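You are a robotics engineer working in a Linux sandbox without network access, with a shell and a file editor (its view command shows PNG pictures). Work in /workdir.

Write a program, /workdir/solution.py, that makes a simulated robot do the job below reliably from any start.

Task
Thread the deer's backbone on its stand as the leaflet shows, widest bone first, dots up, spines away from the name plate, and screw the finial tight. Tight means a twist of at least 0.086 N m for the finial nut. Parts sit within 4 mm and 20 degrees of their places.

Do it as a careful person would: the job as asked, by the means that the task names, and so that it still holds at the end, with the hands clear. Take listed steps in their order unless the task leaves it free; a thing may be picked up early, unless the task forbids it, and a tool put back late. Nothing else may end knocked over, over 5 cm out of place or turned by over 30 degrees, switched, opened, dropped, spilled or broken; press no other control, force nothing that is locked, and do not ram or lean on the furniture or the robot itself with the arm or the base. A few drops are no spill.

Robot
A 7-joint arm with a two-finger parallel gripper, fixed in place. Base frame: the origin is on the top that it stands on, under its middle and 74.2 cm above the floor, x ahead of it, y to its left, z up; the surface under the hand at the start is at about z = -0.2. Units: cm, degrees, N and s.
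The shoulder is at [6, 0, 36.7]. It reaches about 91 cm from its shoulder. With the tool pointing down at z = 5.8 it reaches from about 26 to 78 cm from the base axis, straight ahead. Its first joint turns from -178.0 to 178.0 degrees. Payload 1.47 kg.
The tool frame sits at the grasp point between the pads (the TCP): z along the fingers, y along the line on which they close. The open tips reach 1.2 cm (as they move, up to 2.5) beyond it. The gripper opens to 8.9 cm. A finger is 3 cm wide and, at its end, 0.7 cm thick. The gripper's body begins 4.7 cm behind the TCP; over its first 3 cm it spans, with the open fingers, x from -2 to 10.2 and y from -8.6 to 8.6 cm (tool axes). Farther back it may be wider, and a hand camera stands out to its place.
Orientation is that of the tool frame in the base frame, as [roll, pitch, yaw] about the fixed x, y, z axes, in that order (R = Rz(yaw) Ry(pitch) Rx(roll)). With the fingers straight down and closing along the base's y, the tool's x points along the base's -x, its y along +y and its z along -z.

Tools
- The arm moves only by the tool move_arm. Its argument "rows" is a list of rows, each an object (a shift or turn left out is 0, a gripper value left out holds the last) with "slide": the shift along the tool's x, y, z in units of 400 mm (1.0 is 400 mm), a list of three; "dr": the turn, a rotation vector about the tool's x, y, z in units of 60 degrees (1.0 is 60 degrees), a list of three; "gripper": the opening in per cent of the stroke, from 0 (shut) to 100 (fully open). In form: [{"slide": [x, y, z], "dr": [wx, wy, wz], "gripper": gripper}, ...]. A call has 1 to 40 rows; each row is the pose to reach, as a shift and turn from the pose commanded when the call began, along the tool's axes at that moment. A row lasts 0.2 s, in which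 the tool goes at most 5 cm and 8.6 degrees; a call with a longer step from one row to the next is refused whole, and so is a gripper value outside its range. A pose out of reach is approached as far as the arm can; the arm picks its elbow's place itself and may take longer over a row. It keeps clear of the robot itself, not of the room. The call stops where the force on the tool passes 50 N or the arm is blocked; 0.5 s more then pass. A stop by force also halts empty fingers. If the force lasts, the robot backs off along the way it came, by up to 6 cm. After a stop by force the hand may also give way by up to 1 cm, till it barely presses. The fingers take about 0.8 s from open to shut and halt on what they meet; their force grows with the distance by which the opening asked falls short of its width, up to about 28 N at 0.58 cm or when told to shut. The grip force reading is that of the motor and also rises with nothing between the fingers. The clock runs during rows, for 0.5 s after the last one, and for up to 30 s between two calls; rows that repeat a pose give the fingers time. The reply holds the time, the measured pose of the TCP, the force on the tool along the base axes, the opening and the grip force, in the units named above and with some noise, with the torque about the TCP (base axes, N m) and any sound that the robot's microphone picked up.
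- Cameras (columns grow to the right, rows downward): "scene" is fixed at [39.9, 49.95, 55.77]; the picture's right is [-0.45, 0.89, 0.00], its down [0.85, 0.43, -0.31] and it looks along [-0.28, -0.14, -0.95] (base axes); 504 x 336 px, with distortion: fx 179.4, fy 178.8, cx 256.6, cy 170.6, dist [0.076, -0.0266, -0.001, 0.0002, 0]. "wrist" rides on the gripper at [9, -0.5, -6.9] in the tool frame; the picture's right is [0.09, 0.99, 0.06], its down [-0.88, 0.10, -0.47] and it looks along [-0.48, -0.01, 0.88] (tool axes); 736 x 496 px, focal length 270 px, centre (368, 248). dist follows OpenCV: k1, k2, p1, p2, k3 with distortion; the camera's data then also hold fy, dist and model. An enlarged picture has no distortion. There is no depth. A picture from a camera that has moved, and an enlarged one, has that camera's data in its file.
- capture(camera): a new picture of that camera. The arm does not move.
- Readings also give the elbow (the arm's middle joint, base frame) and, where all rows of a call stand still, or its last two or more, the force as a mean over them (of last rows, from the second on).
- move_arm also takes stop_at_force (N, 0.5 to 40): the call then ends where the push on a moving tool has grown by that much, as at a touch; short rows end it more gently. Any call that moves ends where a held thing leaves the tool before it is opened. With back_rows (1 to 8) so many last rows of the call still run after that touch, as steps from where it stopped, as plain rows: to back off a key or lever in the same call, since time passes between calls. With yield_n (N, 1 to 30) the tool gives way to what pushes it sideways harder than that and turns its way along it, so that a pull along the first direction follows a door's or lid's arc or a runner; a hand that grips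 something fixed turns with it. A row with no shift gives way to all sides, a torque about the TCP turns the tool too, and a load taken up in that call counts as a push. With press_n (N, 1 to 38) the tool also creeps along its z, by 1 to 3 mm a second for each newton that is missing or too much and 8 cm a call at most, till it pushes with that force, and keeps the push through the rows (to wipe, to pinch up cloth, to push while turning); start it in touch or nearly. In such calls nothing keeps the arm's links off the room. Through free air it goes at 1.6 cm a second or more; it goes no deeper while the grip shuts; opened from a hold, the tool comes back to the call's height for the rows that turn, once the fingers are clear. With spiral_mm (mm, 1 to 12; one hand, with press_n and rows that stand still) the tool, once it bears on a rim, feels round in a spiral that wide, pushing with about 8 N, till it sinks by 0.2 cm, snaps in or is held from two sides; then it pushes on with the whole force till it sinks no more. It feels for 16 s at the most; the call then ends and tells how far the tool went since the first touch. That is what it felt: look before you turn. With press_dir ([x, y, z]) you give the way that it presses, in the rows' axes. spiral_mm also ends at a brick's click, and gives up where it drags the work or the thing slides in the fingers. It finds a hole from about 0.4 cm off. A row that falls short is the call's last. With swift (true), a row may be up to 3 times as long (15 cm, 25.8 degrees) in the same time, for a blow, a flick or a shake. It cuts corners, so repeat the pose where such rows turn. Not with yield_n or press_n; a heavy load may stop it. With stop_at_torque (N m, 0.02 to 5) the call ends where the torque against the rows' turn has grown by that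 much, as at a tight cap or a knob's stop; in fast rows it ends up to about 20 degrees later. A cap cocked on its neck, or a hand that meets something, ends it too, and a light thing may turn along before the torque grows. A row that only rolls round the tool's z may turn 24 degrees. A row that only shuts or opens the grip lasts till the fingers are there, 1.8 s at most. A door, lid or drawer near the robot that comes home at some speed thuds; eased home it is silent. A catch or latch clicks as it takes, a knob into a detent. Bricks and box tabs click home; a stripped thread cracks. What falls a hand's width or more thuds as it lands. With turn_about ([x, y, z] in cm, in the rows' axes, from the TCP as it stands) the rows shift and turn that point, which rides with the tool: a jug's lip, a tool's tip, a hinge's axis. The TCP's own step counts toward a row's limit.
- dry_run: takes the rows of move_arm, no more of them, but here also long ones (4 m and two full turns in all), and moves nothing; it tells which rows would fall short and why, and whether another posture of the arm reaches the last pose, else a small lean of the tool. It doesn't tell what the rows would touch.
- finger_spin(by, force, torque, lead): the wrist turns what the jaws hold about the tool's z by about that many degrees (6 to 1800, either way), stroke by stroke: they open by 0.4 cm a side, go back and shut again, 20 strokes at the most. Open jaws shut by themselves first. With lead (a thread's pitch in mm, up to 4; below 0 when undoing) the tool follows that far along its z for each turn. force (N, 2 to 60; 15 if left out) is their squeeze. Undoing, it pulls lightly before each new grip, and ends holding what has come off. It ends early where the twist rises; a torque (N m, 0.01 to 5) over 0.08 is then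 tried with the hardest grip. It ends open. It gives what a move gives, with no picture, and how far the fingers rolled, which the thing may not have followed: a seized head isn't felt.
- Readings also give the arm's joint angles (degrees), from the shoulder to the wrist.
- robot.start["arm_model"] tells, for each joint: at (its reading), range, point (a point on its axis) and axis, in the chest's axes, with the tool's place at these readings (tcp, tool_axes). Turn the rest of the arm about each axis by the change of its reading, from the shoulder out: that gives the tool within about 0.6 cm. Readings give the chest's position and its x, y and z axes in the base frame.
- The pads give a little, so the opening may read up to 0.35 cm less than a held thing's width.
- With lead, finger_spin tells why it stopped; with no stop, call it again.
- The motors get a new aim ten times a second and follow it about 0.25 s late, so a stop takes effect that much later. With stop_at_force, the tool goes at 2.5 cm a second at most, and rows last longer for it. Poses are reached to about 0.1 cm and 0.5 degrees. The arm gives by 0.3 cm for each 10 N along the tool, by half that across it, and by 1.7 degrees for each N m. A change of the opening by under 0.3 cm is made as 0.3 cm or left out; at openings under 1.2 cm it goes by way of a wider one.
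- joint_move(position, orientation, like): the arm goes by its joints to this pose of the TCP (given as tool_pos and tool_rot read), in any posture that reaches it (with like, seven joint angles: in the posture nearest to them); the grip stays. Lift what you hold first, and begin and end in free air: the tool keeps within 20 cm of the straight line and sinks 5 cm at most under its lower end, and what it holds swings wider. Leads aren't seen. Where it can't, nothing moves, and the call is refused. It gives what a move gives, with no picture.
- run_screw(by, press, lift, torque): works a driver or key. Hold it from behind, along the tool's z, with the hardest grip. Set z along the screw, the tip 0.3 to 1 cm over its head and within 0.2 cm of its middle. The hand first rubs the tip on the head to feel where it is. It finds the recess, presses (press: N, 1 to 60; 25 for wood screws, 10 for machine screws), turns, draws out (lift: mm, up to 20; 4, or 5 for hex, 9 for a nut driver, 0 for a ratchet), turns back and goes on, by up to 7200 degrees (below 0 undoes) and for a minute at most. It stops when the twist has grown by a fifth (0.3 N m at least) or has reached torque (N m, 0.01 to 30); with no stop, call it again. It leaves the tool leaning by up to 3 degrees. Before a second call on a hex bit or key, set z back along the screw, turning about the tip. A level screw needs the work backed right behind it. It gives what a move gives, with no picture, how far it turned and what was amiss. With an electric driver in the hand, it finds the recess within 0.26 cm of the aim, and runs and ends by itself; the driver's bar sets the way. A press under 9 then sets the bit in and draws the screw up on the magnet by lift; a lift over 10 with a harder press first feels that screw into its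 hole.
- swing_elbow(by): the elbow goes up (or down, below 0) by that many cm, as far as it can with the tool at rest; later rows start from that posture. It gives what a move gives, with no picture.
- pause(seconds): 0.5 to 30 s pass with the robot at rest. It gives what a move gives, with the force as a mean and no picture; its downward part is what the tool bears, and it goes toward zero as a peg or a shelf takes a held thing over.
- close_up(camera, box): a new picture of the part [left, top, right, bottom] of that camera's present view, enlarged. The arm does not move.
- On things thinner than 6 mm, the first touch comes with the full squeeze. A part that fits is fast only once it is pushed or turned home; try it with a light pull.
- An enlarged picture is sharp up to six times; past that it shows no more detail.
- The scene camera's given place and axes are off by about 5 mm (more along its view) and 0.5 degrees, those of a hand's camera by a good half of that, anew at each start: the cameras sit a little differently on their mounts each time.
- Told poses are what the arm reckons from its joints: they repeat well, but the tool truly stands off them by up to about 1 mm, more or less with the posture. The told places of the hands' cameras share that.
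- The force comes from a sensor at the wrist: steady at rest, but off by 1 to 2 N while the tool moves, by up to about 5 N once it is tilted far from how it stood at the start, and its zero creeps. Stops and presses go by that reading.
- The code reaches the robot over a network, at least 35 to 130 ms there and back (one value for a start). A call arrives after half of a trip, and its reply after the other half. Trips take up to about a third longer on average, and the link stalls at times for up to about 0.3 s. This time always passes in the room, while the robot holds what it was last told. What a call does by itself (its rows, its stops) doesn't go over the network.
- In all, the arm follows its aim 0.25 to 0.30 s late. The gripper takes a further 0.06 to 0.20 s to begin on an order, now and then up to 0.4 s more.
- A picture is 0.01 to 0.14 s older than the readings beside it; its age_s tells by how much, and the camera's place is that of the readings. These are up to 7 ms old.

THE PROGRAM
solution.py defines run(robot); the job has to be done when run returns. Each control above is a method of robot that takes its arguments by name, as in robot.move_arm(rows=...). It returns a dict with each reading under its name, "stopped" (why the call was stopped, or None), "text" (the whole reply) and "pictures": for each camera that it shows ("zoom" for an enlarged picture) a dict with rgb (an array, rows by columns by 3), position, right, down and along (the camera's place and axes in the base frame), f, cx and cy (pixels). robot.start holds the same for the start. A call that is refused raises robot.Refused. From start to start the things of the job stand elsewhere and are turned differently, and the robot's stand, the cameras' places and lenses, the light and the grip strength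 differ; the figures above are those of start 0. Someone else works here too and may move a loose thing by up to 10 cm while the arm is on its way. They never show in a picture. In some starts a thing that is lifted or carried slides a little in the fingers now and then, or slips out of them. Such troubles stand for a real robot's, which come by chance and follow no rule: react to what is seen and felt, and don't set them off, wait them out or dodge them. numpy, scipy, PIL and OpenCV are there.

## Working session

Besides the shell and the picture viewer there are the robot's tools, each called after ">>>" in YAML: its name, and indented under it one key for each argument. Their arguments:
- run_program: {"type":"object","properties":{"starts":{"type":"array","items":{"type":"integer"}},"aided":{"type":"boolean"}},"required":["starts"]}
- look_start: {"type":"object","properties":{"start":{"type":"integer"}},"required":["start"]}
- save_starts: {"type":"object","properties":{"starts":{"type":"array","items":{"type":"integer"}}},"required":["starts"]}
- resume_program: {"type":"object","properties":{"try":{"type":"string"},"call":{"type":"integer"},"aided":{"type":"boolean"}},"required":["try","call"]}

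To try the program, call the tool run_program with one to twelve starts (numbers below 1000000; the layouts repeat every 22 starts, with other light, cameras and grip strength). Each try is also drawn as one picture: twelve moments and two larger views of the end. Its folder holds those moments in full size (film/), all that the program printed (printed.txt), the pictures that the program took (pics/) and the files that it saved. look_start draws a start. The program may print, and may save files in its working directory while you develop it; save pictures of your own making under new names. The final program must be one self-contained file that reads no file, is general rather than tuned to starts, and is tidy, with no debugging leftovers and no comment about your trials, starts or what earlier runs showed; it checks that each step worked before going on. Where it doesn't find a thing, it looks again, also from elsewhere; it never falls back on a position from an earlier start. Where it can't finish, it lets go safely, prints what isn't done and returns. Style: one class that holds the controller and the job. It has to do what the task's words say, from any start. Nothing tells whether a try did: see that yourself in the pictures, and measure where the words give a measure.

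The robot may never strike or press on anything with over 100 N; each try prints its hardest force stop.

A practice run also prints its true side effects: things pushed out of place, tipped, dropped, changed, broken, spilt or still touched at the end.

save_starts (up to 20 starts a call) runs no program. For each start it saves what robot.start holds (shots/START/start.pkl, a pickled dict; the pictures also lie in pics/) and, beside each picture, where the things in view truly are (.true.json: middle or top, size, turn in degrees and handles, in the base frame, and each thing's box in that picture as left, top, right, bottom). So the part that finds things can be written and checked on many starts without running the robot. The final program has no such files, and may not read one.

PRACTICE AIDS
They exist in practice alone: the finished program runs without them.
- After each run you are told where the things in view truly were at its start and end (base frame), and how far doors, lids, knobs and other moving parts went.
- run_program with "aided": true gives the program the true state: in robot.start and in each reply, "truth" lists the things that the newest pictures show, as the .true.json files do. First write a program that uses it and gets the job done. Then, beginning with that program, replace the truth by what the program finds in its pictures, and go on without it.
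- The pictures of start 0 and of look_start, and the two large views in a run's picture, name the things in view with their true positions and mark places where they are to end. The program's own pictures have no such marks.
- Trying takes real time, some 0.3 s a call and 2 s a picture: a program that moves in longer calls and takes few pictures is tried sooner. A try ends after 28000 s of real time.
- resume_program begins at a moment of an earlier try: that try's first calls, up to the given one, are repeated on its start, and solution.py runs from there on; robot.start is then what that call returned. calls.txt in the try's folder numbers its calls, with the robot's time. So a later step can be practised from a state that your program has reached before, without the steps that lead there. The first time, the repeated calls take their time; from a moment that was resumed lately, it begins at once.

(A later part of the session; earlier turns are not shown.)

```bash
cd /workdir && sed -n 520,1010p core.py
```

```text
    def eye(self, view):
        return (view.tool @ self.mount)[:3, 3]

    def project(self, view, points):
        local = apply(inv(view.tool @ self.mount), points)
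        return view.centre + view.f * local[..., :2] / np.maximum(local[..., 2:], 0.1)

    def pixels_per_cm(self, view, point):
        return view.f / apply(inv(view.tool @ self.mount), point)[2]

    def unproject(self, view, pixel, height):
        ray = (view.tool @ self.mount)[:3, :3] @ np.r_[(pixel - view.centre) / view.f, 1]
        return self.eye(view) + ray * (height - self.eye(view)[2]) / ray[2]

    def visible(self, view, points, margin=0.1):
        """Which points are in the picture and behind neither the gripper nor the robot's pedestal."""
        pixels = self.project(view, points)
        shown = ((pixels > 2) & (pixels < np.array(view.image.shape[1::-1]) - 3)).all(axis=-1)
        local = apply(inv(view.tool), points[shown])
        pad = view.opening / 2
        tip = np.sqrt(5.5 ** 2 - (pad - 0.9) ** 2) - 3
        boxes = np.array([((-1.5, pad, -2), (1.5, pad + 0.7, tip)), ((-1.5, pad, -3), (1.5, pad + 1.5, tip - 1.2)),
                          ((-1.6, min(pad, 1.5), -6), (1.6, pad + 4.5, tip - 3.8)), ((-2.6, 0, -15), (2.6, 5.5, -4.4))])
        hidden = hidden_by_box(self.eye(view), points[shown], *PEDESTAL, 0.3)
        for box, mirror in product(boxes, ((1, 1, 1), (1, -1, 1))):
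            hidden |= hidden_by_box(self.mount[:3, 3], local, *box * mirror, margin)
        shown[shown] = ~hidden
        return shown

    # ------------------------------------------------------------ fitting shapes to pictures

    def trace(self, view, part, pose, sharp):
        """A thing's visible outline at this pose: its rows, their pixels and their normals in the picture."""
        outline = outline_of(part, apply(inv(pose), self.eye(view)) / self.scale, sharp)
        outline = outline[self.visible(view, apply(pose, outline[:, :3] * self.scale))]
        in_shade = part.kind == "bone" and 60 < tilt_of(pose) < 120
        outline[:, 6] *= not in_shade
        pixels = self.project(view, apply(pose, outline[:, :3] * self.scale))
        ahead = self.project(view, apply(pose, (outline[:, :3] + 0.01 * outline[:, 3:6]) * self.scale)) - pixels
        return outline, pixels, ahead[:, ::-1] * (-1, 1) / (norm(ahead, axis=1)[:, None] + 1e-9)

    def match(self, view, guesses, anchor, reach, density):
        """Slides each (thing, pose) level within the reach of the anchor point; gives the best score, thing and pose."""
        bins = 16
        shrink = min(1.0, density / self.pixels_per_cm(view, anchor))
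        span = int(reach * self.pixels_per_cm(view, anchor) * shrink) + 1
        small = cv2.resize(view.image, None, fx=shrink, fy=shrink, interpolation=cv2.INTER_AREA)
        maps = np.pad(edge_maps(small, bins), ((0, 0), (span, span + 1), (span, span + 1)))
        windows = np.lib.stride_tricks.sliding_window_view(maps, (2 * span + 1,) * 2, axis=(1, 2))
        best = (0, *guesses[0])
        for part, pose in guesses:
            outline, pixels, normals = self.trace(view, part, pose, False)
            if len(outline) < 20:
                continue
            direction = np.round((heading_of(normals.T) + 180 * (outline[:, 6] < 0)) * bins / 360).astype(int) % bins
            column, row = np.round((pixels + 0.5) * shrink - 0.5).astype(int).T
            scores = windows[direction + bins * (outline[:, 6] == 0), row, column].sum(axis=0) / (len(outline) + 5)
            if scores.max() > best[0]:
                shift = (np.array(np.unravel_index(scores.argmax(), scores.shape))[::-1] - span) / shrink
                found = self.unproject(view, self.project(view, anchor) + shift, anchor[2])
                best = (scores.max(), part, frame(found - anchor) @ pose)
        return best

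    def find_edges(self, view, part, pose, reach):
        """For the points of a thing's outline, the clearest edge in the picture within the reach."""
        outline, pixels, normals = self.trace(view, part, pose, True)
        if not len(outline):
            return Record(view=view, points=outline[:, :3], pixels=pixels, normals=normals, sought=0)
        density = self.pixels_per_cm(view, apply(pose, outline[:, :3].mean(axis=0) * self.scale))
        steps = np.linspace(-1, 1, 25) * max(3, reach * density)
        smooth = cv2.GaussianBlur((view.image / 255) ** 2.2, (0, 0), max(0.8, steps[-1] / 14))
        light = sample(smooth, pixels[:, None] + steps[:, None] * normals[:, None])
        slope = np.gradient(light, axis=1)
        size = norm(slope, axis=2) * (slope.sum(axis=2) * outline[:, 6:] <= 0)
        before, here, after = size[:, :-2], size[:, 1:-1], size[:, 2:]
        merit = here * (here >= before) * (here >= after) * np.exp(-0.7 * (steps[1:-1] / steps[-1]) ** 2)
        merit /= (light[:, 1:-1].mean(axis=2) + 0.001) ** 0.77
        best = np.arange(len(merit)), merit.argmax(axis=1)
        between = (after - before)[best] / np.maximum(2 * (2 * here - before - after)[best], 1e-9)
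        pixels = pixels + normals * (steps[1:-1][best[1]] + np.clip(between, -0.5, 0.5) * steps[13])[:, None]
        clear = merit[best] > 0.011
        return Record(view=view, points=outline[clear, :3], pixels=pixels[clear], normals=normals[clear] / density,
                      sought=len(outline))

    def misfit(self, edges, pose):
        """How many cm each found edge lies off the outline at this pose."""
        return ((self.project(edges.view, apply(pose, edges.points * self.scale)) - edges.pixels) * edges.normals).sum(axis=1)

    def refine(self, view, part, pose, free, reaches=(0.25, 0.15, 0.08)):
        """Fits the free coordinates of a pose to the picture; also gives the share of the outline that is met."""
        def moved(values):
            change = np.zeros(6)
            change[list(free)] = values
            return pose @ frame(change[:3], 20 * change[3:])

        for reach in reaches:
            edges = self.find_edges(view, part, pose, reach)
            pose = moved(least_squares(lambda values: np.r_[self.misfit(edges, moved(values)), 0.02 * values],
                                       np.zeros(len(free)), loss="cauchy", f_scale=reach / 5, max_nfev=25).x)
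        edges = self.find_edges(view, part, pose, 1.5 * reaches[-1])
        return pose, (abs(self.misfit(edges, pose)) < reaches[-1] / 2.5).sum() / max(30, edges.sought)

    # ------------------------------------------------------------ finding things

    def top_of(self, part):
        return apply(part.pose, (0, 0, HEIGHT[part.kind] * self.scale))

    def middle_of(self, part):
        return apply(part.pose, (0, 0, HEIGHT[part.kind] * self.scale / 2))

    def flip(self, part):
        """The change of a part's frame that turns it over where it lies."""
        return frame((0, 0, HEIGHT[part.kind] * self.scale), (0, 180, 0))

    def resting(self, part, roll):
        """The part's pose on a level surface when it is rolled about its x by so many degrees."""
        pose = frame(turn=(roll, 0, 0))
        return raised(pose, -apply(pose, solid_of(part.kind, part.rank))[:, 2].min() * self.scale)

    def guesses(self, view, kind, point, lies):
        """Things of this kind in the direction of the point: every turn of each (roll, height of the middle)."""
        found = []
        for roll, height in lies:
            middle = self.unproject(view, self.project(view, point), self.table + height * self.scale)
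            yaws = {"bone": range(0, 360, 8), "stand": range(0, 180, 4)}.get(kind, range(0, 360, 15 if roll else 360))
            for rank, yaw in product((0, 2, 4, 5) if kind == "bone" else (0,), yaws):
                pose = frame(middle, (0, 0, yaw)) @ frame(turn=(roll, 0, 0)) @ frame((0, 0, -HEIGHT[kind] * self.scale / 2))
                if kind == "nut" or apply(inv(pose), self.eye(view))[2] > 0.3 * norm(self.eye(view) - middle):
                    found.append((Record(kind=kind, rank=rank, load=self.stand.load if self.stand else 0), pose))
        return found

    def inspect(self, kind, point, reach=1.8):
        """Looks closely for a thing of this kind with its middle in the direction of the point; gives it, or None."""
        view = self.close_view(point, RADIUS[kind] + reach + 0.2)
        if view is None:
            return None
        upright = [(0, foot + HEIGHT[kind] / 2) for foot in ((PEG_SEAT, 0) if kind == "disc" else (0,))]
        turning = (YAW,) * (kind in ("bone", "stand"))
        tries = [(upright, (X, Y, Z) + turning)]
        if self.calibrated and kind != "stand":
            tries += [(lies, (X, Y, Z, ROLL, PITCH) + turning) for lies in (*FALLEN[kind], upright)]
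        best = None
        for lies, free in tries:
            guesses = self.guesses(view, kind, point, lies)
            upside_down = lies[0][0] == 180
            if guesses and (not best or best.quality < (0.88 if upside_down else 0.78)):
                score, part, pose = self.match(view, guesses, point, reach, {"bone": 7, "stand": 4}.get(kind, 12))
                if score < LEAST_MATCH:
                    continue
                reaches = (0.6, 0.4, 0.25) if kind == "stand" else (0.25, 0.25, 0.15, 0.08)
                part.pose, part.quality = self.refine(view, part, pose, free, reaches)
                part.view = view
                if part.quality > 0.6 and self.describe(part) and (not best or part.quality > best.quality + 0.05):
                    best = part
        return best

    def describe(self, part):
        """Works out how a fitted thing lies and what it rests on; tells whether that is plausible."""
        view, kind = part.view, part.kind
        foot = part.pose[2, 3] if kind == "stand" else apply(part.pose, solid_of(kind, part.rank) * self.scale)[:, 2].min()
        part.on_peg = kind == "disc" and tilt_of(part.pose) < 8 and foot > self.table + 1.2
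        part.excess = foot - self.table - PEG_SEAT * self.scale * part.on_peg
        doubt = (0.02 if self.calibrated and kind != "stand" else 0.14) * (self.eye(view)[2] - self.table)
        if abs(part.excess) > doubt and not (self.calibrated and 0 < part.excess < 4):
            return False
        if kind == "nut":
            from_below = sees_underside(apply(inv(part.pose), self.eye(view)))
            brass = np.median(self.warmth(view, circle(self.middle_of(part), 0.6, 24)[:, :3])) > 0.5
            if not brass or from_below and not self.shows_hole(view, part.pose):
                return False
            unsteady = 3 < tilt_of(part.pose) < 75
            part.quality += 0.3 * from_below - 0.2 * unsteady
        if kind == "bone":
            widths = [(Record(kind=kind, rank=rank), part.pose) for rank in range(BONES)]
            part.rank = self.match(view, widths, self.top_of(part), 0.05, 10)[1].rank
            if self.shows_dots(view, part.pose) is False:
                part.pose = part.pose @ self.flip(part)
        elif part.on_peg:
            turns = [(Record(kind="board"), part.pose @ frame(turn=(0, 0, yaw))) for yaw in range(0, 180, 2)]
            part.pose[:3, :3] = self.match(view, turns, self.top_of(part), 0.3, 12)[2][:3, :3]
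        elif tilt_of(part.pose) > 5:
            part.pose = part.pose @ frame(turn=(0, 0, heading_of(part.pose[2, :2]) - (90 if kind == "nut" else 22.5)))
        part.roll = 0 if kind == "disc" else 90 * round(tilt_of(part.pose) / 90)
        if abs(part.excess) <= doubt:
            top = max(self.top_of(part), part.pose[:3, 3], key=lambda point: point[2])
            part.pose = frame(self.unproject(view, self.project(view, top), top[2] - part.excess) - top) @ part.pose
        return True

    def shows_dots(self, view, pose):
        """Whether a bone's wings are coloured on the face that is taken for its top; None if they are hidden."""
        wings = np.array([(2.1, -0.25, 1.27), (-2.1, -0.25, 1.27)])
        sight = apply(inv(pose), self.eye(view)) / self.scale - wings
        points = apply(pose, np.array([wings, [(1, 0, 1.9), (-1, 0, 1.9)]]) * self.scale)
        shown = self.visible(view, points).all(axis=0) & (norm((wings + sight * 0.63 / sight[:, 2:])[:, :2], axis=1) > 1.8)
        wing, face = np.log(sample(cv2.GaussianBlur(view.image, (0, 0), 1.5), self.project(view, points)) + 6)
        return bool(np.ptp(wing - face, axis=1)[shown].max() > 0.3) if shown.any() else None

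    def warmth(self, view, points):
        """How much redder than blue the picture is at these points."""
        logs = np.log(sample(cv2.GaussianBlur(view.image, (0, 0), 1), self.project(view, points[None]))[0] + 5)
        return logs[:, 0] - logs[:, 2]

    def shows_hole(self, view, pose):
        """Whether the nut's hole is where this pose puts it; by its outline alone the nut is much the same either way up."""
        rings = np.array([circle((0, 0, 0), radius, 16)[:, :3] for radius in (0.13, 0.33)]) * self.scale
        inside, around = sample(view.image.mean(axis=2), self.project(view, apply(pose, rings)))
        return np.median(inside - 0.53 * around) < 0

    def spot(self):
        """Maps the table from where the camera is; gives (kind, point) for all that looks like a thing of the kit."""
        view = self.wide_view()
        logs = np.log(cv2.GaussianBlur(view.image, (0, 0), 0.8) + 4)
        red, yellow, light = logs[..., 0] - logs[..., 1], logs[..., 0] - logs[..., 2], logs.mean(axis=2)
        lit = light > np.percentile(light, 25)
        plain = lit & (red < np.percentile(red[lit], 5) + 0.08)
        golden = yellow > 0.68
        mat = (red < np.median(red[plain]) + 0.14) & (yellow < np.median(yellow[plain]) + 0.4)
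        near = cv2.GaussianBlur(np.float32(mat), (0, 0), 20) + 1e-3
        level = (cv2.GaussianBlur(light * mat, (0, 0), 20) + 1e-3 * np.median(light[plain])) / near
        pale = ~mat & ~golden & (light > level - 0.05)
        printed = cv2.blur(np.float32(abs(light - cv2.medianBlur(light, 5)) > 0.03), (25, 25)) > 0.04
        masks = np.float32(np.dstack([mat, golden, pale, pale & printed]))

        def on_ground(height):
            points = np.dstack([GROUND, np.full(GROUND.shape[:2], height)])
            shown = self.visible(view, points, 0.5)
            return shown, *np.moveaxis(sample(masks, self.project(view, points)) * shown[..., None], 2, 0)

        shown, mat, _, _, paper = on_ground(self.table)
        self.mat |= cv2.morphologyEx(np.uint8(mat > 0.5), cv2.MORPH_OPEN, np.ones((7, 7))) > 0
        self.paper |= paper > 0.5
        below = shown & (norm(GROUND - self.eye(view)[:2], axis=2) < 1.2 * self.eye(view)[2])
        self.bare[below] = mat[below] > 0.5
        self.find_leaflet()
        self.find_walls()
        height = self.table + 1.8
        shown, mat, golden, pale, _ = on_ground(height)
        dark = shown - mat - golden - pale

        def amid_mat(inner, outer, share):
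            return np.minimum(1, ring_mean(mat, inner, outer) / share)

        scores = {"bone": ring_mean(pale, 0, 1.3) * (1 - ring_mean(pale, 3.5, 5)) * amid_mat(3.5, 6, 0.4),
                  "stand": ring_mean(shown - mat, 0, 4.5) * amid_mat(8.5, 11, 0.55) * (1 - ring_mean(golden, 3, 5)),
                  "disc": ring_mean(dark, 0.7, 1.3) * (1 - ring_mean(dark, 2.2, 3)) * amid_mat(3, 6, 0.25),
                  "nut": ring_mean(golden, 0, 0.9) * (1 - 2 * ring_mean(golden, 2.2, 3.5)) * amid_mat(2.2, 3.5, 0.5)}
        most = {"bone": BONES + 5, "stand": 2, "disc": BONES + 2, "nut": 3}
        return [(kind, np.r_[place, height]) for kind, score in scores.items()
                for place in peaks(np.float32(score), 0.6 if kind == "stand" else 0.4, max(3, RADIUS[kind]), most[kind])]

    def find_leaflet(self):
        """Finds the middle of the leaflet's lower edge: print behind it, bare mat beside it, and mat and robot before it."""
        places = GROUND[::4, ::4]
        mat, paper = (np.float32(mask[::4, ::4]) for mask in (self.mat, self.paper & ~self.mat))
        offsets = np.stack(np.meshgrid(np.arange(-30, 31), np.arange(-30, 31)), axis=-1) * 4 * CELL
        best = 1.1
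        for yaw in range(0, 360, 3):
            along, behind = abs(offsets @ toward(yaw)), offsets @ toward(yaw + 90)
            sheet, before, beside = (np.float32(zone) / zone.sum() for zone in (
                (along < 20) & (behind > 0) & (behind < 8), (along < 20) & (behind < 0) & (behind > -3),
                (along > 22) & (along < 27) & (behind > 0) & (behind < 6)))
            score = cv2.filter2D(paper, -1, sheet) + cv2.filter2D(mat, -1, 0.7 * before + 0.5 * beside - sheet)
            score *= (places - SHOULDER) @ toward(yaw + 90) > 0
            if score.max() > best:
                best = score.max()
                place = places[np.unravel_index(score.argmax(), score.shape)]
                self.leaflet = frame((*place, self.table), (0, 0, yaw))

    def find_walls(self):
        """Reckons with a wall behind every edge of the mat that has been seen, except on the side that the leaflet faces."""
        edges = ConvexHull(np.vstack([GROUND[self.mat], circle((*SHOULDER, 0), 24, 12)[:, :2]])).equations
        if self.leaflet is not None:
            edges = edges[edges[:, :2] @ self.leaflet[:2, 1] > -0.5]
        self.walls = edges - (0, 0, 2)

    def inset(self, places):
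        """How far these places lie inside the known part of the table, from the robot's foot to all mat that has been seen."""
        edges = ConvexHull(np.vstack([GROUND[self.mat], circle((0, 0, 0), 13, 12)[:, :2]])).equations
        return -(np.asarray(places) @ edges[:, :2].T + edges[:, 2]).max(axis=-1)

    def take_stock(self):
        """Adds the things that are still lacking and can be seen from here."""
        for kind, point in [each for each in self.spot() if self.lacks(each[0])]:
            known = self.loose + [self.stand] * bool(self.stand)
            if any(norm(each.pose[:2, 3] - point[:2]) < 2.6 for each in known) or kind == "stand" and self.stand:
                continue
            if norm(point[:2] - self.eye(self.lens)[:2]) > 1.1 * self.eye(self.lens)[2]:
                continue
            if self.calibrated and self.leaflet is not None:
                across, behind, _ = apply(inv(self.leaflet), point)
                if behind > 1 and abs(across) < 22 + behind / 2:
                    continue
            part = self.inspect(kind, point)
            if part is None:
                self.unexplained.append(point)
            if part is None or any(apart(each.pose, part.pose) < 2 for each in known):
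                continue
            if any(apart(each.pose, part.pose) < 3 and part.quality < min(0.75, each.quality + 0.03) for each in self.dismissed):
                continue
            if kind == "bone" and not self.calibrated:
                drop = self.eye(part.view)[2] - self.top_of(part)[2]
                self.scale *= drop / (drop - part.excess)
            if kind == "stand":
                self.stand = part
            else:
                self.loose.append(part)

    def survey(self, satisfied, near):
        """Looks down from one place over the table after another till satisfied; tells whether it is."""
        def covered(post):
            offsets = places - post[0]
            return (norm(offsets, axis=2) < 40) & (abs(offsets @ toward(post[1]) - post[2] + 15) < 24)

        posts = [(SHOULDER + reach * toward(heading), heading + swivel, lean)
                 for heading in range(-105, 106, 15)
                 for reach, swivel, lean in ((33, 70, 20), (33, -70, 20), (42, 0, 20), (56, 0, 30))]
        places = GROUND[::8, ::8]
        wanted = (norm(places - SHOULDER, axis=2) < 90) / (1 + (norm(places - near, axis=2) / 40) ** 2)
        for _ in range(14):
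            if satisfied():
                break
            worth = wanted * (self.inset(places) > -4)
            posts.sort(key=lambda post: -worth[covered(post)].sum())
            insets = self.inset([post[0] for post in posts])
            for index in sorted(np.flatnonzero(insets > 0), key=lambda index: -min(14, insets[index])):
                place, heading, lean = posts[index]
                if self.visit(hand_frame((*place, 35), heading, lean)):
                    wanted[covered(posts.pop(index))] *= 0.15
                    self.take_stock()
                    break
        return satisfied()

    def peer(self, satisfied):
        """Looks from all sides at what was spotted most often but never made out, till satisfied; tells whether it is."""
        points = np.reshape(self.unexplained, (-1, 3))
        points = points[self.inset(points[:, :2]) > 4]
        for _ in range(8):
            if not len(points):
                break
            alike = max(norm(points[:, None] - points, axis=2) < 3, key=np.sum)
            point, points = points[alike].mean(axis=0), points[~alike]
            for heading in range(0, 360, 60):
                sights = (heading, -10, 24, 30), (heading + 180, 55, 24, 15), (heading, -5, 36, 30)
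                if not satisfied() and any(self.visit(self.looking_pose(point, *sight)) for sight in sights):
                    self.take_stock()
        return satisfied()

    def parts(self, kind, rank=0):
        return [part for part in self.loose if (part.kind, part.rank) == (kind, rank)]

    def lacks(self, kind):
        """Whether a thing of this kind is still to be found."""
        if kind == "stand":
            return not self.stand
        return any(len(self.parts(*each)) < self.wanted.count(each) for each in self.wanted if each[0] == kind)

    def forget(self, part):
        self.loose = [each for each in self.loose if each is not part]

    def review(self, part):
        """Looks at a known part from here; gives the sighting that replaces it, or None if it isn't there."""
        self.forget(part)
        self.read(self.robot.pause(seconds=0.5))
        seen = self.inspect(part.kind, self.middle_of(part))
        if seen and part.kind == "bone":
            tips = apply(seen.pose, [wing(part.rank, side, 1)[3] * self.scale for side in (1, -1)])
            seen.rank = seen.rank if self.visible(seen.view, tips).any() else part.rank
            if part.roll > seen.roll and self.shows_dots(seen.view, seen.pose) is None:
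                seen.pose, seen.roll = seen.pose @ self.flip(seen), part.roll
        (self.loose if seen else self.dismissed).append(seen or part)
        return seen

    def find(self, kind, rank):
        """The surest and handiest loose part of this kind, searched for if none is known."""
        def known():
            return bool(self.parts(kind, rank))

        if not known():
            near = self.tool[:2, 3]
            surplus = [part for part in self.loose
                       if len(self.parts(part.kind, part.rank)) > self.wanted.count((part.kind, part.rank))]
            self.grip(STROKE)
            self.glide(raised(self.aim, max(0, 14 - self.tool[2, 3])))
            for part in surplus:
                self.forget(part)
            self.unexplained = []
            if not self.survey(known, near) and not self.peer(known):
                self.dismissed = []
                if not self.survey(known, near):
                    raise RuntimeError("it was not found")
        return min(self.parts(kind, rank),
                   key=lambda part: abs(norm(part.pose[:2, 3] - SHOULDER) - 48) + 500 * max(0, 0.75 - part.quality))

    def looking_pose(self, point, heading, lean, distance, off_axis=20, aside=0):
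        """A tool pose from which the camera sees the point so many degrees off the fingers' direction."""
        sight = self.mount[:3, 3] + (-distance * toward(off_axis)[1], aside, distance * toward(off_axis)[0])
        return hand_frame(point, heading, lean) @ frame(-sight)

    def calibrate(self):
        """Finds the camera's true mount, the kit's scale and the table's height from views round a bone."""
        def awkwardness(part):
            return abs(norm(part.pose[:2, 3] - SHOULDER) - 45) + 2 * max(0, 20 - apart(part.pose, self.stand.pose))

        for bone in sorted((part for part in self.loose if part.kind == "bone"), key=awkwardness):
            out = heading_of(bone.pose[:2, 3] - SHOULDER)
            sightings = []
            for swivel, *sight in ((0, 25, 30, 25), (130, 0, 17, 30), (70, 25, 16, 5), (10, -10, 17, 25, 7),
                                   (10, -10, 17, 25, -7), (-20, 30, 16, 30), (-75, 0, 24, 10), (-130, 15, 16, 30)):
                if self.visit(self.looking_pose(self.top_of(bone), out + swivel, *sight)):
                    self.read(self.robot.pause(seconds=0.5))
                    sightings.append(self.inspect("bone", self.middle_of(bone)))
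            sightings = [each for each in sightings if each]
            if len(sightings) >= 5 and self.adjust(sightings):
                return
        raise RuntimeError("the hand camera could not be calibrated")

    def adjust(self, sightings):
        """Fits mount, scale and one bone pose to all sightings of a bone; keeps them if they agree."""
        before = self.mount, self.scale
        bone = sightings[-1]

        def adopt(values):
            self.mount = self.told_mount @ frame(values[:3], values[3:6])
            self.scale = before[1] * (1 + values[6] / 10)
            return bone.pose @ frame(values[7:10], (0, 0, values[10]))

        def misfit(values):
            pose = adopt(values)
            return np.concatenate([self.misfit(each, pose) for each in edges] + [0.01 * values])

        edges = [self.find_edges(each.view, each, each.pose, 0.15) for each in sightings]
        values = least_squares(misfit, np.zeros(11), loss="soft_l1", f_scale=0.05).x
        for reach in (0.12, 0.06):
            pose = adopt(values)
            edges = [self.find_edges(each.view, each, pose, reach) for each in sightings]
            values = least_squares(misfit, values, loss="cauchy", f_scale=reach / 4).x
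        pose = adopt(values)
        if any((abs(self.misfit(each, pose)) < 0.04).sum() < 0.6 * each.sought for each in edges):
            self.mount, self.scale = before
            return False
        rise = pose[2, 3] - self.resting(bone, bone.roll)[2, 3] - self.table
        self.table, self.calibrated = self.table + rise, True
        for part in self.loose + [self.stand]:
            pose = self.match(part.view, [(part, raised(part.pose, rise))], self.top_of(part), 1.5, 8)[2]
            part.pose = self.refine(part.view, part, pose, (X, Y))[0]
        self.pegs = [part.pose[:2, 3] for part in self.loose if part.on_peg]
        return True

    # ------------------------------------------------------------ the stand

    def on_rod(self, height):
        """The pose of a part whose underside is on the rod at this nominal height."""
        return raised(self.stand.pose, height * self.scale)

    def sees_name_plate(self):
        """Whether the side that is taken for the stand's front bears the brass plate."""
        def face(columns):
            return apply(self.stand.pose, np.array(list(product(columns, [-5], (0.6, 0.8, 1.2, 1.4)))) * self.scale)

        seen = self.inspect("stand", self.middle_of(self.stand)) or self.inspect("stand", self.middle_of(self.stand), 11)
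        if seen is None:
            return False
        self.adopt_stand(seen.pose)
        plate, rim = (np.median(self.warmth(seen.view, face(columns)))
                      for columns in (np.linspace(-3.8, 3.8, 30), (-5.8, -5.4, -5, 5, 5.4, 5.8)))
        return plate - rim > 0.25

    def adopt_stand(self, pose):
        """Takes over a pose of the stand's symmetric base, keeping its front where it was."""
        flipped = pose[:3, 1] @ self.stand.pose[:3, 1] < 0
        self.stand.pose = pose @ frame(turn=(0, 0, 180 * flipped))

    def find_front(self):
        """Turns the stand's frame so that its y points away from the name plate."""
        if self.stand.pose[:2, 1] @ (self.stand.pose[:2, 3] - SHOULDER) < 0:
            self.stand.pose = self.stand.pose @ frame(turn=(0, 0, 180))
        for (swivel, lean, distance), _ in product(((0, 0, 37), (40, -10, 40), (-40, -10, 40), (0, 5, 48)), range(2)):
            heading = heading_of(-self.stand.pose[:2, 1]) + swivel
            if self.visit(self.looking_pose(self.top_of(self.stand), heading, lean, distance, 32)) and self.sees_name_plate():
                return
            self.stand.pose = self.stand.pose @ frame(turn=(0, 0, 180))
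        raise RuntimeError("the name plate was not found")

    def rod_view_pose(self, side, ahead=5.0):
        """A tool pose over the stand from which the rod's tip shows beside whatever is held."""
        above = self.on_rod(ROD_TIP)[:3, 3] + (0, 0, 7.5)
        return hand_frame(above, heading_of(-self.stand.pose[:2, 1])) @ frame((-ahead, side, 0))

    def check_stand(self):
        """Goes over the stand and measures its base, wherever it has been moved to; tells whether it could."""
```

```bash
cd /workdir && sed -n 1010,1500p core.py
```

```text
        """Goes over the stand and measures its base, wherever it has been moved to; tells whether it could."""
        for side in (4.5, -4.5, 4.5):
            if self.travel(self.rod_view_pose(side)):
                before, middle = self.stand.pose, self.middle_of(self.stand)
                seen = self.inspect("stand", middle) or self.inspect("stand", middle, 11)
                if seen:
                    self.adopt_stand(raised(seen.pose, (before - seen.pose)[2, 3]))
                    if apart(before, seen.pose) < 0.8:
                        return True
            if not self.feels_held():
                break
        return False

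    def locate_rod(self):
        """Measures the rod's tip from two sides; tells whether it could."""
        tip, sightings = Record(kind="tip", load=self.stand.load), []
        anchor = self.on_rod(ROD_TIP - 0.7)[:3, 3]
        for side, ahead in ROD_VIEWS:
            goal = self.rod_view_pose(side, ahead)
            if apart(goal, self.tool) > 1 and not self.glide(goal):
                return False
            view = self.close_view(anchor, 2)
            pose = self.match(view, [(tip, self.stand.pose)], anchor, 0.45, 40)[2]
            pose, quality = self.refine(view, tip, pose, (X, Y), (0.1, 0.06, 0.04))
            ray = self.eye(view) - anchor
            if quality > 0.45:
                sightings.append(Record(side=side, foot=pose[:3, 3], ray=ray / ray[2]))
                if any(self.cross(other, sightings[-1]) for other in sightings if other.side * side < 0):
                    return True
        return False

    def cross(self, first, second):
        """Puts the stand where two lines of sight to its rod meet; tells whether they do."""
        gap, spread = second.foot - first.foot, second.ray - first.ray
        rise = -gap @ spread / (spread @ spread)
        if norm(gap + rise * spread) > 0.2 or abs(first.foot[2] + rise - self.table) > 0.5:
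            return False
        self.stand_heights.append(first.foot[2] + rise)
        rise = np.median(self.stand_heights) - first.foot[2]
        self.stand.pose[:3, 3] = (first.foot + second.foot + rise * (first.ray + second.ray)) / 2
        return True

    # ------------------------------------------------------------ picking up

    def grips_on(self, part, leans):
        """The ways to take an upright part, each with the tool's place in the part's frame; the plainest comes first."""
        scale, grips = self.scale, []

        def offer(place, width, spare, cost=0):
            grips.append(Record(place=place, width=width, opening=min(width + spare, STROKE), cost=cost + lean / 12))

        def centred(y, heading, floor, rise):
            return corner_frame((0, y, floor), heading, lean, np.mean(finger_span(lean, rise - floor)))

        for lean in leans:
            if part.kind == "bone":
                heights = np.linspace(0.6, 1.8, 9)
                arch, end = np.where(heights < 1.4, 3.05, 2.75) * scale, spine_end(part.rank) * scale
                back, front = finger_span(lean, heights * scale - 0.3)
                offer(corner_frame((0, 0, 0.3), -90, lean, max(arch + front)), 0.39 * scale, 1.8)
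                offer(corner_frame((0, 0, 0.3), 90, lean, -max(arch - back)), 0.39 * scale, 4, 0.5)
                for heading in (52, 70, 90, 110, 128, -52, -70, -90, -110, -128) * (lean > 15):
                    offer(centred(0, heading, 1.33 * scale, 1.75 * scale), 3.3 * scale, 0.8, 3)
                for heading in (0, 180):
                    offer(centred((end - 1.65 * scale) / 2, heading, 0.2, 1.2), end + 1.65 * scale, 1.2, 1)
                continue
            if part.kind == "nut":
                place, width, spare = centred(0, 0, 0.2 if lean else 0.35, 0.9), 2.5 * scale, 1.4
            else:
                place, width, spare = centred(0, 22.5, -0.3 - 0.01 * lean if part.on_peg else 0.04, 0.25), 3 * scale, 0.9
            offer(place, width, spare)
            if 0 < lean < 20:
                offer(place @ frame(turn=(0, 0, 180)), width, spare, 6)
        return grips

    def rolling_grip(self, part, lean, turn):
        """A grip from the side of the part's y, whose fingers clear the table when it lies upright or with its y up."""
        grip = self.grips_on(part, (lean,))[0]
        if part.kind == "nut":
            behind = 2 * FINGER_HALF_WIDTH * toward(lean)[0] - RADIUS["nut"] * self.scale + 0.19
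            grip.place = corner_frame((0, 0, 0.15 if part.roll == 180 else -0.2), -90, lean, behind)
        grip.place = grip.place @ frame(turn=(0, 0, turn))
        return grip

    def shifting_grips(self, part):
        """Grips that serve only to move a part, as it lies, to a handier place."""
        if part.roll != 90:
            return self.grips_on(part, LEANS)[0 if part.roll else 1:]
        if part.kind == "bone":
            return [self.rolling_grip(part, *choice) for choice in ((85, 0), (85, 180), (72, 0))]
        below = inv(self.resting(part, 90)) @ frame((0, -self.scale, 0))
        return [Record(**{**vars(grip), "place": below @ frame(turn=(0, 0, yaw)) @ grip.place, "cost": grip.cost + yaw % 90 / 15})
                for grip in self.grips_on(part, LEANS) for yaw in range(0, 360, 45)]

    def next_grips(self, part):
        """The grips for threading a part or, if it has fallen over, for rolling it back."""
        if part.roll:
            choices = [(60, 0)] + [(56, 0), (30, 180), (34, 180)] * (part.kind == "nut")
            return [self.rolling_grip(part, *choice) for choice in choices]
        return self.grips_on(part, LEANS[:-1]) if part.kind == "disc" else self.grips_on(part, (0,))[:1]

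    def ways_to(self, part, grips):
        """The ways to reach the part with these grips, from every side that its shape allows."""
        step = 360 if part.kind == "bone" or part.roll == 90 else 45 if part.on_peg else 15
        for grip in grips * (part.roll == 180):
            grip.place = self.flip(part) @ grip.place
        return self.reachable(part, [part.pose @ frame(turn=(0, 0, yaw)) for yaw in range(0, 360, step)], grips)

    def reachable(self, part, poses, grips):
        """The ways for the hand to come to these grips on the part at these poses, from above or aslant; the easiest first."""
        ways = []
        for grip, pose in product(grips, poses):
            if ways and grip.cost > min(way.cost for way in ways) + 1:
                continue
            goal = pose @ grip.place
            corners = apply(goal, [(x, y * grip.width / 2, FINGER_TIP) for x in (-1.5, 1.5) for y in (-1, 1)])
            low = self.posture(goal) if corners[:, 2].min() > self.table - 0.25 and goal[2, 2] < -0.4 else None
            for slant in (0, 11)[:0 if low is None else 1 if part.on_peg or tilt_of(goal) > 160 else 2]:
                entry = np.r_[-slant * goal[:2, 2], 5]
                high = self.posture_like(frame(entry) @ goal, low)
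                gap = 0 if high is None else min(self.clearance(each, grip.opening, part) for each in np.linspace(low, high, 3))
                if gap > 0.6:
                    strain = max(0, abs(low[6]) - 150) + max(0, 45 - low[3], low[3] - 160) + abs(high - self.angles).max() / 13
                    cost = grip.cost + strain / 15 + slant / 4 + 8 * abs(goal[2, 1]) + 4 * (1 + goal[2, 2]) + 2 * max(0, 2.5 - gap)
                    ways.append(Record(pose=pose, grip=grip, entry=entry, angles=high, cost=cost))
                    break
        return sorted(ways, key=lambda way: way.cost)

    @staticmethod
    def along(way, share):
        """The tool's pose on a way, from the grip (0) to the entry (1)."""
        return frame(share * way.entry) @ way.pose @ way.grip.place

    def approach(self, ways):
        """Travels to the entry of the first of the ways that there is a route to; gives that way, or None."""
        for way in islice(ways, 4):
            if not self.held:
                self.grip(way.grip.opening)
            elif self.opening < 0.1:
                break
            if self.travel(self.along(way, 1), way.angles):
                return way
        return None

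    def pick(self, part, ways):
        """Takes the part in one of these ways after a last look; tells whether it is held."""
        way = self.approach(ways)
        seen = way and self.review(part)
        if not seen or (seen.rank, seen.roll) != (part.rank, part.roll):
            return False
        symmetry = {"bone": 360, "disc": 45 if seen.on_peg else 1, "nut": 1}[part.kind]
        turns = round(turn_of(inv(seen.pose) @ way.pose)[2] / symmetry)
        change = inv(way.pose) @ seen.pose @ frame(turn=(0, 0, turns * symmetry))
        ways = self.reachable(seen, [way.pose @ change], [way.grip])
        return bool(ways) and norm(turn_of(change)) < 20 and apart(self.along(ways[0], 1), self.tool) < 2 and self.lift(seen, ways[0])

    def lift(self, part, way):
        """Goes in along the way, grips the part and comes out again; tells whether the part came along, and nothing else.

        Felt crumples, and clamps its peg, unless it is only just pinched."""
        goal, felt = self.along(way, 0), part.kind == "disc"
        closing = felt * (FELT_PINCH * way.grip.width + FELT_STEP * (-1 if part.on_peg else 1.5))
        for _ in range(4 if felt else 1):
            self.glide(self.along(way, 0.5))
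            self.glide(goal, 0.4, stop_at_force=5)
            if self.tool[2, 3] > goal[2, 3] + 0.2:
                break
            self.grip(closing)
            self.held, part.grip, part.in_hand = part, way.grip, inv(self.tool) @ way.pose
            clamped = False
            if self.feels_held():
                self.glide(self.along(way, 0.28), 0.25)
                self.glide(self.along(way, 1), 1.2)
                clamped = part.on_peg and self.board_came_up(part, self.close_view(self.top_of(part), 5))
                if not clamped and (self.measure_held() if felt else self.feels_held()):
                    self.forget(part)
                    return True
                if self.feels_held():
                    self.glide(goal, 0.4, stop_at_force=3)
            self.let_go()
            closing += FELT_STEP * (2 if clamped else -1)
        self.glide(self.along(way, 1))
        return False

    def board_came_up(self, disc, view):
        """Whether wood now hides the mat that was seen beside the board before the disc was lifted."""
        within, beside = (apply(disc.pose, BOARD_SIDES[:, :3] * (1, out, 1) * self.scale) for out in (0.8, 1.2))
        shown = self.visible(view, beside, 0.3) & self.visible(disc.view, beside, 0.3)
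        wood = np.percentile(self.warmth(disc.view, within), 70)
        before, after = (abs(self.warmth(each, beside) - wood) for each in (disc.view, view))
        return (shown & (before > 0.4) & (after < before / 5)).sum() > 2

    def feels_held(self):
        return self.opening > 0.1 and -0.6 < self.opening - self.held.grip.width < 0.3

    def let_go(self):
        self.grip(max(self.held.grip.opening, self.opening + 1))
        self.held = None

    def measure_held(self):
        """Measures how the part sits in the fingers; tells whether it could."""
        part = self.held
        if not self.feels_held():
            return False
        view = self.close_view(apply(self.tool @ part.in_hand, (0, 0, HEIGHT[part.kind] / 2)), 3.2)
        last = view.tool @ part.in_hand
        free = (X, Y, Z, ROLL, PITCH, YAW)[:5 + (part.kind == "bone")]
        felt = part.kind == "disc"
        reaches = (0.15, 0.1, 0.08) if felt else (0.15, 0.08, 0.05)
        pose, quality = self.refine(view, part, last, free, reaches)
        if quality < 0.75:
            slid = self.match(view, [(part, last)], apply(last, (0, 0, HEIGHT[part.kind])), 1.0, 12)[2]
            slid, slid_quality = self.refine(view, part, slid, free, (0.25, *reaches))
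            if slid_quality > quality + 0.1 * felt:
                pose, quality = slid, slid_quality
        score = self.match(view, [(part, pose)], apply(pose, (0, 0, HEIGHT[part.kind])), 0.1, 12)[0]
        if quality < 0.6 or score < LEAST_MATCH or part.kind == "bone" and self.shows_dots(view, pose) is False:
            return False
        part.in_hand = inv(view.tool) @ pose
        return True

    def set_down(self, roll):
        """Puts the held part on a bare patch of mat with this roll, turned so that it is easy to take again."""
        part = self.held
        steady_roll = 78 + part.rank if (part.kind, roll) == ("bone", 90) else roll

        def lying(way):
            return Record(kind=part.kind, rank=part.rank, quality=part.quality, pose=way.pose, roll=roll, on_peg=False)

        room = cv2.distanceTransform(np.uint8(self.bare), cv2.DIST_L2, 5) * CELL
        detour = abs(norm(GROUND - SHOULDER, axis=2) - 48) / 6 + norm(GROUND - self.tool[:2, 3], axis=2) / 25
        foot = self.table + 0.4 * part.on_peg
        for place in peaks(np.float32(20 + np.minimum(room, 12) - detour) * (room > RADIUS[part.kind] + 1.5), 0, 6, 10):
            poses = [frame((*place, foot), (0, 0, yaw)) @ self.resting(part, steady_roll) for yaw in range(0, 360, 20)]
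            way = self.approach(way for way in self.reachable(part, poses, [part.grip])
                                if self.ways_to(lying(way), self.next_grips(lying(way))[:2]))
            if self.opening < 0.1:
                return self.let_go()
            if way:
                self.glide(self.along(way, 0), 0.25, stop_at_force=3)
                self.let_go()
                self.loose.append(lying(way))
                return self.glide(self.along(way, 1))
        raise RuntimeError("there is no room to put it down")

    def fetch(self, kind, rank, attempt):
        """Gets a part of this kind into the hand in a grip fit for threading; first rights or shifts it if need be.

        A part that is still held is taken anew if it cannot be measured, and before every second attempt."""
        askew = bool(self.held) and (attempt % 2 == 0 or not self.measure_held())
        if askew:
            self.set_down(0)
        failures = 0
        for _ in range(16):
            if self.held:
                return
            part = self.find(kind, rank)
            ways = self.ways_to(part, self.next_grips(part)) if failures % 5 < 4 or kind == "disc" else []
            shifting = not ways
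            if shifting:
                ways = self.ways_to(part, self.shifting_grips(part))
            failures += 1
            if not ways:
                heading = heading_of(part.pose[:2, 3] - SHOULDER) + 137 * failures
                if any(self.visit(self.looking_pose(self.middle_of(part), heading, 10, far)) for far in (18, 26, 36)):
                    self.review(part)
            elif self.pick(part, ways[(askew + failures // 4) % len(ways):]):
                failures, self.bumped = 0, False
                if shifting:
                    self.set_down(part.roll)
                elif part.roll:
                    self.set_down(part.roll - 90)
        if not self.held:
            raise RuntimeError("it could not be picked up")

    # ------------------------------------------------------------ threading

    def threading_pose(self, height):
        """The tool pose that puts the held part's underside on the rod at this nominal height."""
        pose = self.on_rod(height)
        if self.held.kind != "bone":
            pose = pose @ frame(turn=(0, 0, 180 - heading_of(inv(self.held.in_hand)[:2, 1])))
        return pose @ inv(self.held.in_hand)

    def lowest_height(self, seat):
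        """How far down the held part can be led before the rod meets the hand, or the fingers the stack."""
        lengths = np.arange(0, ROD_TIP, 0.1)
        rod = apply(self.held.in_hand, np.outer(lengths, (0, 0, self.scale)))
        x, back = rod[:, 0], -rod[:, 2]
        body = (back > 3.9) & (x < 2.65 + 0.125 * (back - 4.5))
        bracket = back > 10.7 - 0.65 * (x - 3.4)
        camera = norm((rod - apply(self.mount, (0, 0, -1.2)))[:, ::2], axis=1) < 2.5
        room = lengths[np.argmax(body | bracket | camera)]
        tips = apply(inv(self.held.in_hand), [(side * FINGER_HALF_WIDTH, 0, FINGER_TIP) for side in (1, -1)])
        return max(ROD_TIP - room, seat + 0.15 + max(0, 0.1 - tips[:, 2].min() / self.scale))

    def line_up(self):
        """Brings the held part just over the rod's tip; tells whether it is there."""
        if not (self.check_stand() and self.locate_rod() and self.measure_held()):
            return False
        self.glide(self.threading_pose(ROD_TIP + 3))
        for _ in range(3):
            before = self.held.in_hand
            self.glide(self.threading_pose(ROD_TIP + 0.5))
            if not self.measure_held():
                return False
            if norm((self.held.in_hand - before)[:3, 3]) < 0.1:
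                break
        return self.glide(self.threading_pose(ROD_TIP + 0.3))

    def withdraw(self):
        """Lifts the hand straight up till it is clear of the rod."""
        self.glide(raised(self.aim, max(0, self.on_rod(ROD_TIP)[2, 3] + 5.5 - self.tool[2, 3])), 1.5)

    def held_height(self):
        return (inv(self.stand.pose) @ self.tool @ self.held.in_hand)[2, 3] / self.scale

    def held_offset(self):
        return apart(self.tool @ self.held.in_hand, self.stand.pose)

    def circle_down(self, pose, radius, depth):
        """Goes twice round the pose while sinking by the depth; tells whether nothing stopped it."""
        turns = [frame((*radius * toward(50 * index), -depth * index / 16)) @ pose for index in range(16)]
        return self.follow(turns + [raised(pose, -depth)], stop_at_force=6)

    def lead_bone(self, seat):
        """Leads the held bone down the rod as far as the hand can; tells whether it got past the rod's shoulder."""
        heights = np.r_[np.arange(ROD_TIP + 0.15, ROD_SHOULDER + 0.2, -0.13), ROD_SHOULDER + np.arange(0.15, -0.4, -0.05)]
        if not self.follow([self.threading_pose(height) for height in heights], stop_at_force=3):
            if self.held_height() > ROD_SHOULDER + 0.3:
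                return False
            self.circle_down(self.threading_pose(self.held_height()), 0.07, 0.35)
        went = self.glide(self.threading_pose(ROD_SHOULDER - 0.8), 0.1, stop_at_force=4)
        if not went and self.held_height() > ROD_SHOULDER - 0.55:
            return False
        self.glide(self.threading_pose(self.lowest_height(seat)), 0.4, stop_at_force=5)
        return True

    def lead_disc(self):
        """Works the held disc over the rod's shoulder, from where it slides down by itself."""
        if not self.glide(self.threading_pose(ROD_SHOULDER + 0.1), 0.2, stop_at_force=4):
            return False
        self.circle_down(self.threading_pose(ROD_SHOULDER), 0.08, 0.4)
        self.glide(self.threading_pose(ROD_SHOULDER - 0.8), 0.15, stop_at_force=4)
        return True

    def shake_down(self, part, release):
        """Nudges a part that may be hanging on the rod where it was let go."""
        if self.travel(raised(release, self.on_rod(ROD_TIP)[2, 3] + 5.5 - release[2, 3])):
            self.glide(release, 0.4, stop_at_force=3)
            self.grip(part.grip.width + 0.1)
            self.circle_down(self.aim, 0.2, -0.8)
            self.grip(part.grip.opening + 0.5)
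            self.withdraw()

    def is_seated(self, part, seat):
        """Looks from one side after another whether the part lies on the rod at the seat's height."""
        part.pose, votes = self.on_rod(seat), []
        for side, ahead in ROD_VIEWS:
            if sum(votes) < 2 and self.travel(self.rod_view_pose(side, ahead)):
                votes.append(self.shows_on_stack(self.close_view(self.top_of(part), 4), part))
        return sum(votes) >= 2

    def shows_on_stack(self, view, part):
        """Whether the part's outline is at its pose in the picture, round a dark face for felt and a pale one for bone."""
        score, _, pose = self.match(view, [(part, part.pose)], self.top_of(part), 0.4, 14)
        if score < LEAST_MATCH:
            return False
        pose, quality = self.refine(view, part, pose, (X, Y, YAW)[:2 + (part.kind == "bone")], (0.15, 0.12, 0.08))
        face = apply(pose, circle((0, 0, HEIGHT[part.kind]), 1.05, 24)[None, :, :3] * self.scale)
        pale = np.median(sample(view.image, self.project(view, face))) > 0.6 * np.percentile(view.image.mean(axis=2), 99)
        return quality > 0.55 and apart(pose, part.pose) < 0.35 and (part.kind == "nut" or pale == (part.kind == "bone"))

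    def add(self, kind, rank):
        """Puts the next bone or disc on the stack."""
        seat = COLLAR_TOP + self.stand.load
        for attempt in range(10):
            self.fetch(kind, rank, attempt)
            if not (self.line_up() and (self.lead_bone(seat) if kind == "bone" else self.lead_disc())):
                if self.feels_held() or self.held_offset() > 1:
                    self.withdraw()
                    continue
            part, release = self.held, self.threading_pose(min(self.held_height(), ROD_SHOULDER))
            self.let_go()
            self.withdraw()
            if not self.is_seated(part, seat):
                self.shake_down(part, release)
                if not self.is_seated(part, seat):
                    continue
            self.stand.load += HEIGHT[kind]
            return
        raise RuntimeError("it would not go on the rod")

    # ------------------------------------------------------------ the finial

    def start_finial(self):
        """Sets the held nut over the stud, down to where its thread begins; tells whether it is there, between the fingers."""
        nut = self.held
        if self.line_up():
            self.glide(self.threading_pose(ROD_SHOULDER + 0.3), 0.05, stop_at_force=3)
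            if self.feels_held() and self.held_height() > THREAD_START + 0.25:
                self.follow([self.aim], press_n=8, spiral_mm=3)
            if self.feels_held() and self.held_height() < THREAD_START + 0.25 and self.held_offset() < 0.4:
                return True
        dropped_on_stud = not self.feels_held() and self.held_offset() < 1
        self.withdraw()
        if not (dropped_on_stud and self.is_seated(nut, THREAD_START)):
            return False
        self.grip(nut.grip.opening)
        return self.glide(self.threading_pose(ROD_TIP + 3)) and self.glide(self.threading_pose(THREAD_START), 0.4, stop_at_force=4)

    def spin(self, way):
        """Turns the nut on (1) or off (-1) till something stops it; gives the turns made and the reason.

        The hand drifts as it spins, and is set back now and then: fingers rubbing on the top bone would pass for a tight nut."""
        turns, clear = 0, self.on_rod(COLLAR_TOP + self.stand.load)[:3, 3] + (0, 0, FINGER_TIP + 0.6)
        for _ in range(10):
            reply = self.read(self.robot.finger_spin(by=way * 720, force=15, lead=way * THREAD_LEAD_MM,
                                                     torque=TWIST_NM if way > 0 else 2 * TWIST_NM))
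            self.aim = self.tool
            turns += abs(reply["fingers rolled"]) / 360
            if reply["stopped"]:
                break
            self.glide(hand_frame(clear, heading_of(self.tool[:2, 0])))
        return turns, str(reply["stopped"])

    def tighten(self):
        """Spins the nut down and lets it go; tells whether it got tight. One that jams early is taken off again."""
        nut, height = self.held, self.held_height()
        if abs(nut.in_hand[0, 3]) > 0.15 or tilt_of(nut.in_hand) < 178:
            self.grip(nut.grip.opening)
            nut.in_hand = frame((0, nut.in_hand[1, 3], 0)) @ inv(nut.grip.place)
            self.glide(self.threading_pose(height), 0.2)
        turns, reason = self.spin(1)
        tight = "torque asked" in reason and turns > 2
        if not tight:
            self.spin(-1)
        if not self.feels_held():
            self.held = None
        self.withdraw()
        return tight

    def screw_finial(self):
        for attempt in range(8):
            self.fetch("nut", 0, attempt)
            nut = self.held
            if self.start_finial() and self.tighten() and self.is_seated(nut, COLLAR_TOP + self.stand.load):
                return
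        raise RuntimeError("it could not be screwed tight")

    # ------------------------------------------------------------ the job

    def prepare(self):
        self.glide(raised(self.tool, max(0, 35 - self.tool[2, 3])))
        self.take_stock()
        self.survey(lambda: not any(map(self.lacks, HEIGHT)), self.stand.pose[:2, 3] if self.stand else self.tool[:2, 3])
        if not self.stand:
            raise RuntimeError("the stand was not found")
        self.calibrate()
        self.find_front()

    def retire(self):
        """Leaves whatever is still held on the rod, if it is there, or else on the table, and lifts the hand clear."""
        if self.held and self.held_offset() < 0.4 and self.held_height() < ROD_TIP - 0.3:
            self.let_go()
        self.glide(raised(self.aim, max(0, 26 - self.tool[2, 3])), 1.5, stop_at_force=8)
        if self.held:
            self.set_down(self.held.roll)
        self.glide(raised(self.aim, max(0, 33 - self.tool[2, 3])))

    def run(self):
        try:
            self.prepare()
            while len(self.wanted) > 1:
                self.add(*self.wanted[0])
                del self.wanted[0]
            self.screw_finial()
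            print("The backbone is threaded and the finial is tight.")
        except Exception as trouble:
            left = [{"bone": f"bone {rank + 1}", "disc": "a felt disc", "nut": "the finial"}[kind] for kind, rank in self.wanted]
            print(f"Stopped at {left[0]}: {trouble}. Not put on: {', '.join(left)}.")
        with suppress(RuntimeError, self.robot.Refused):
            self.retire()


def run(robot):
    BackboneJob(robot).run()
```

```bash
cd /workdir && cat offline.py && time ROLL=90 V=1 timeout 550 python mc.py move 5 nut
```

```text
import pickle, numpy as np, importlib, core
from core import *
np.set_printoptions(precision=1,suppress=True,linewidth=200)
L=pickle.load(open('layouts.pkl','rb'))
MATS=pickle.load(open('mats.pkl','rb'))
NAMES='red orange yellow green blue purple'.split()
class Fake:
    class Refused(Exception): pass
    def __init__(s,k): s.start=pickle.load(open(f'shots/{k}/start.pkl','rb'))
    def capture(s,camera): return s.start
def world(k):
    j=BackboneJob(Fake(k)); v=L[k]; v=list(v.values()) if isinstance(v,dict) else v
    st=[t for t in v if 'stand' in t['name']][0]; j.table=st['foot_top_z'][0]; j.scale=st['size'][2]/18
    j.stand=Record(kind='stand',rank=0,load=0,pose=frame((*st['centre'][:2],j.table),(0,0,st['yaw'])))
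    for t in v:
        n=t['name']; c=np.array(t['centre'][:2])
        if 'leaflet' in n: j.leaf=t; j.leaflet=frame((*(c-toward(t['yaw']+90)*t['size'][1]/2),j.table),(0,0,t['yaw']))
        if 'board' in n: j.board=t
        if 'vertebra' in n:
            r=NAMES.index(n.split('-')[0]); p=Record(kind='bone',rank=r,pose=frame((*(c-toward(t['yaw']+90)*(1.4-.05*r)*j.scale),j.table),(0,0,t['yaw'])))
        elif 'felt' in n: p=Record(kind='disc',rank=0,pose=frame((*c,j.table+1.7*j.scale),(0,0,t['yaw'])))
        elif 'nut' in n: p=Record(kind='nut',rank=0,pose=frame((*c,j.table)))
        else: continue
        p.roll=0; p.on_peg=p.kind=='disc'; p.quality=1
        if not any(apart(p.pose,q.pose)<2 for q in j.loose): j.loose.append(p)
    if k in MATS: j.mat=j.bare=MATS[k]; j.find_walls()
    return j
if __name__=='__main__':
    for k in range(22):
        j=world(k); o=j.stand.pose[:2,3]-SHOULDER
        j.held=Record(kind='bone',rank=0,in_hand=inv(hand_frame((0,3.05*j.scale+1.5,2.8),-90)))
        qs=[j.posture(p) for p in (j.rod_view_pose(4.5),j.rod_view_pose(-4.5),j.threading_pose(18.5),j.threading_pose(4))]
        print(k,'r %.0f swivel %.0f'%(norm(o),(heading_of(-j.stand.pose[:2,1])-heading_of(o)+180)%360-180),*[None if q is None else (q[[1,2,6]].round().astype(int).tolist(),round(j.clearance(q,1))) for q in qs])
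    print(j.arm.limits)
1 r1@56,1 R50
2 r4@91,-27 R89 | r4@89,-29 R88
3 r1@29,-1 R23
8 r4@68,2 R62
11 r4@44,-9 st-2,7
13 r2@10,2 R5
7 100 direct 49 max time 1.0
real	0m17.147s
user	0m17.115s
sys	0m0.106s
```

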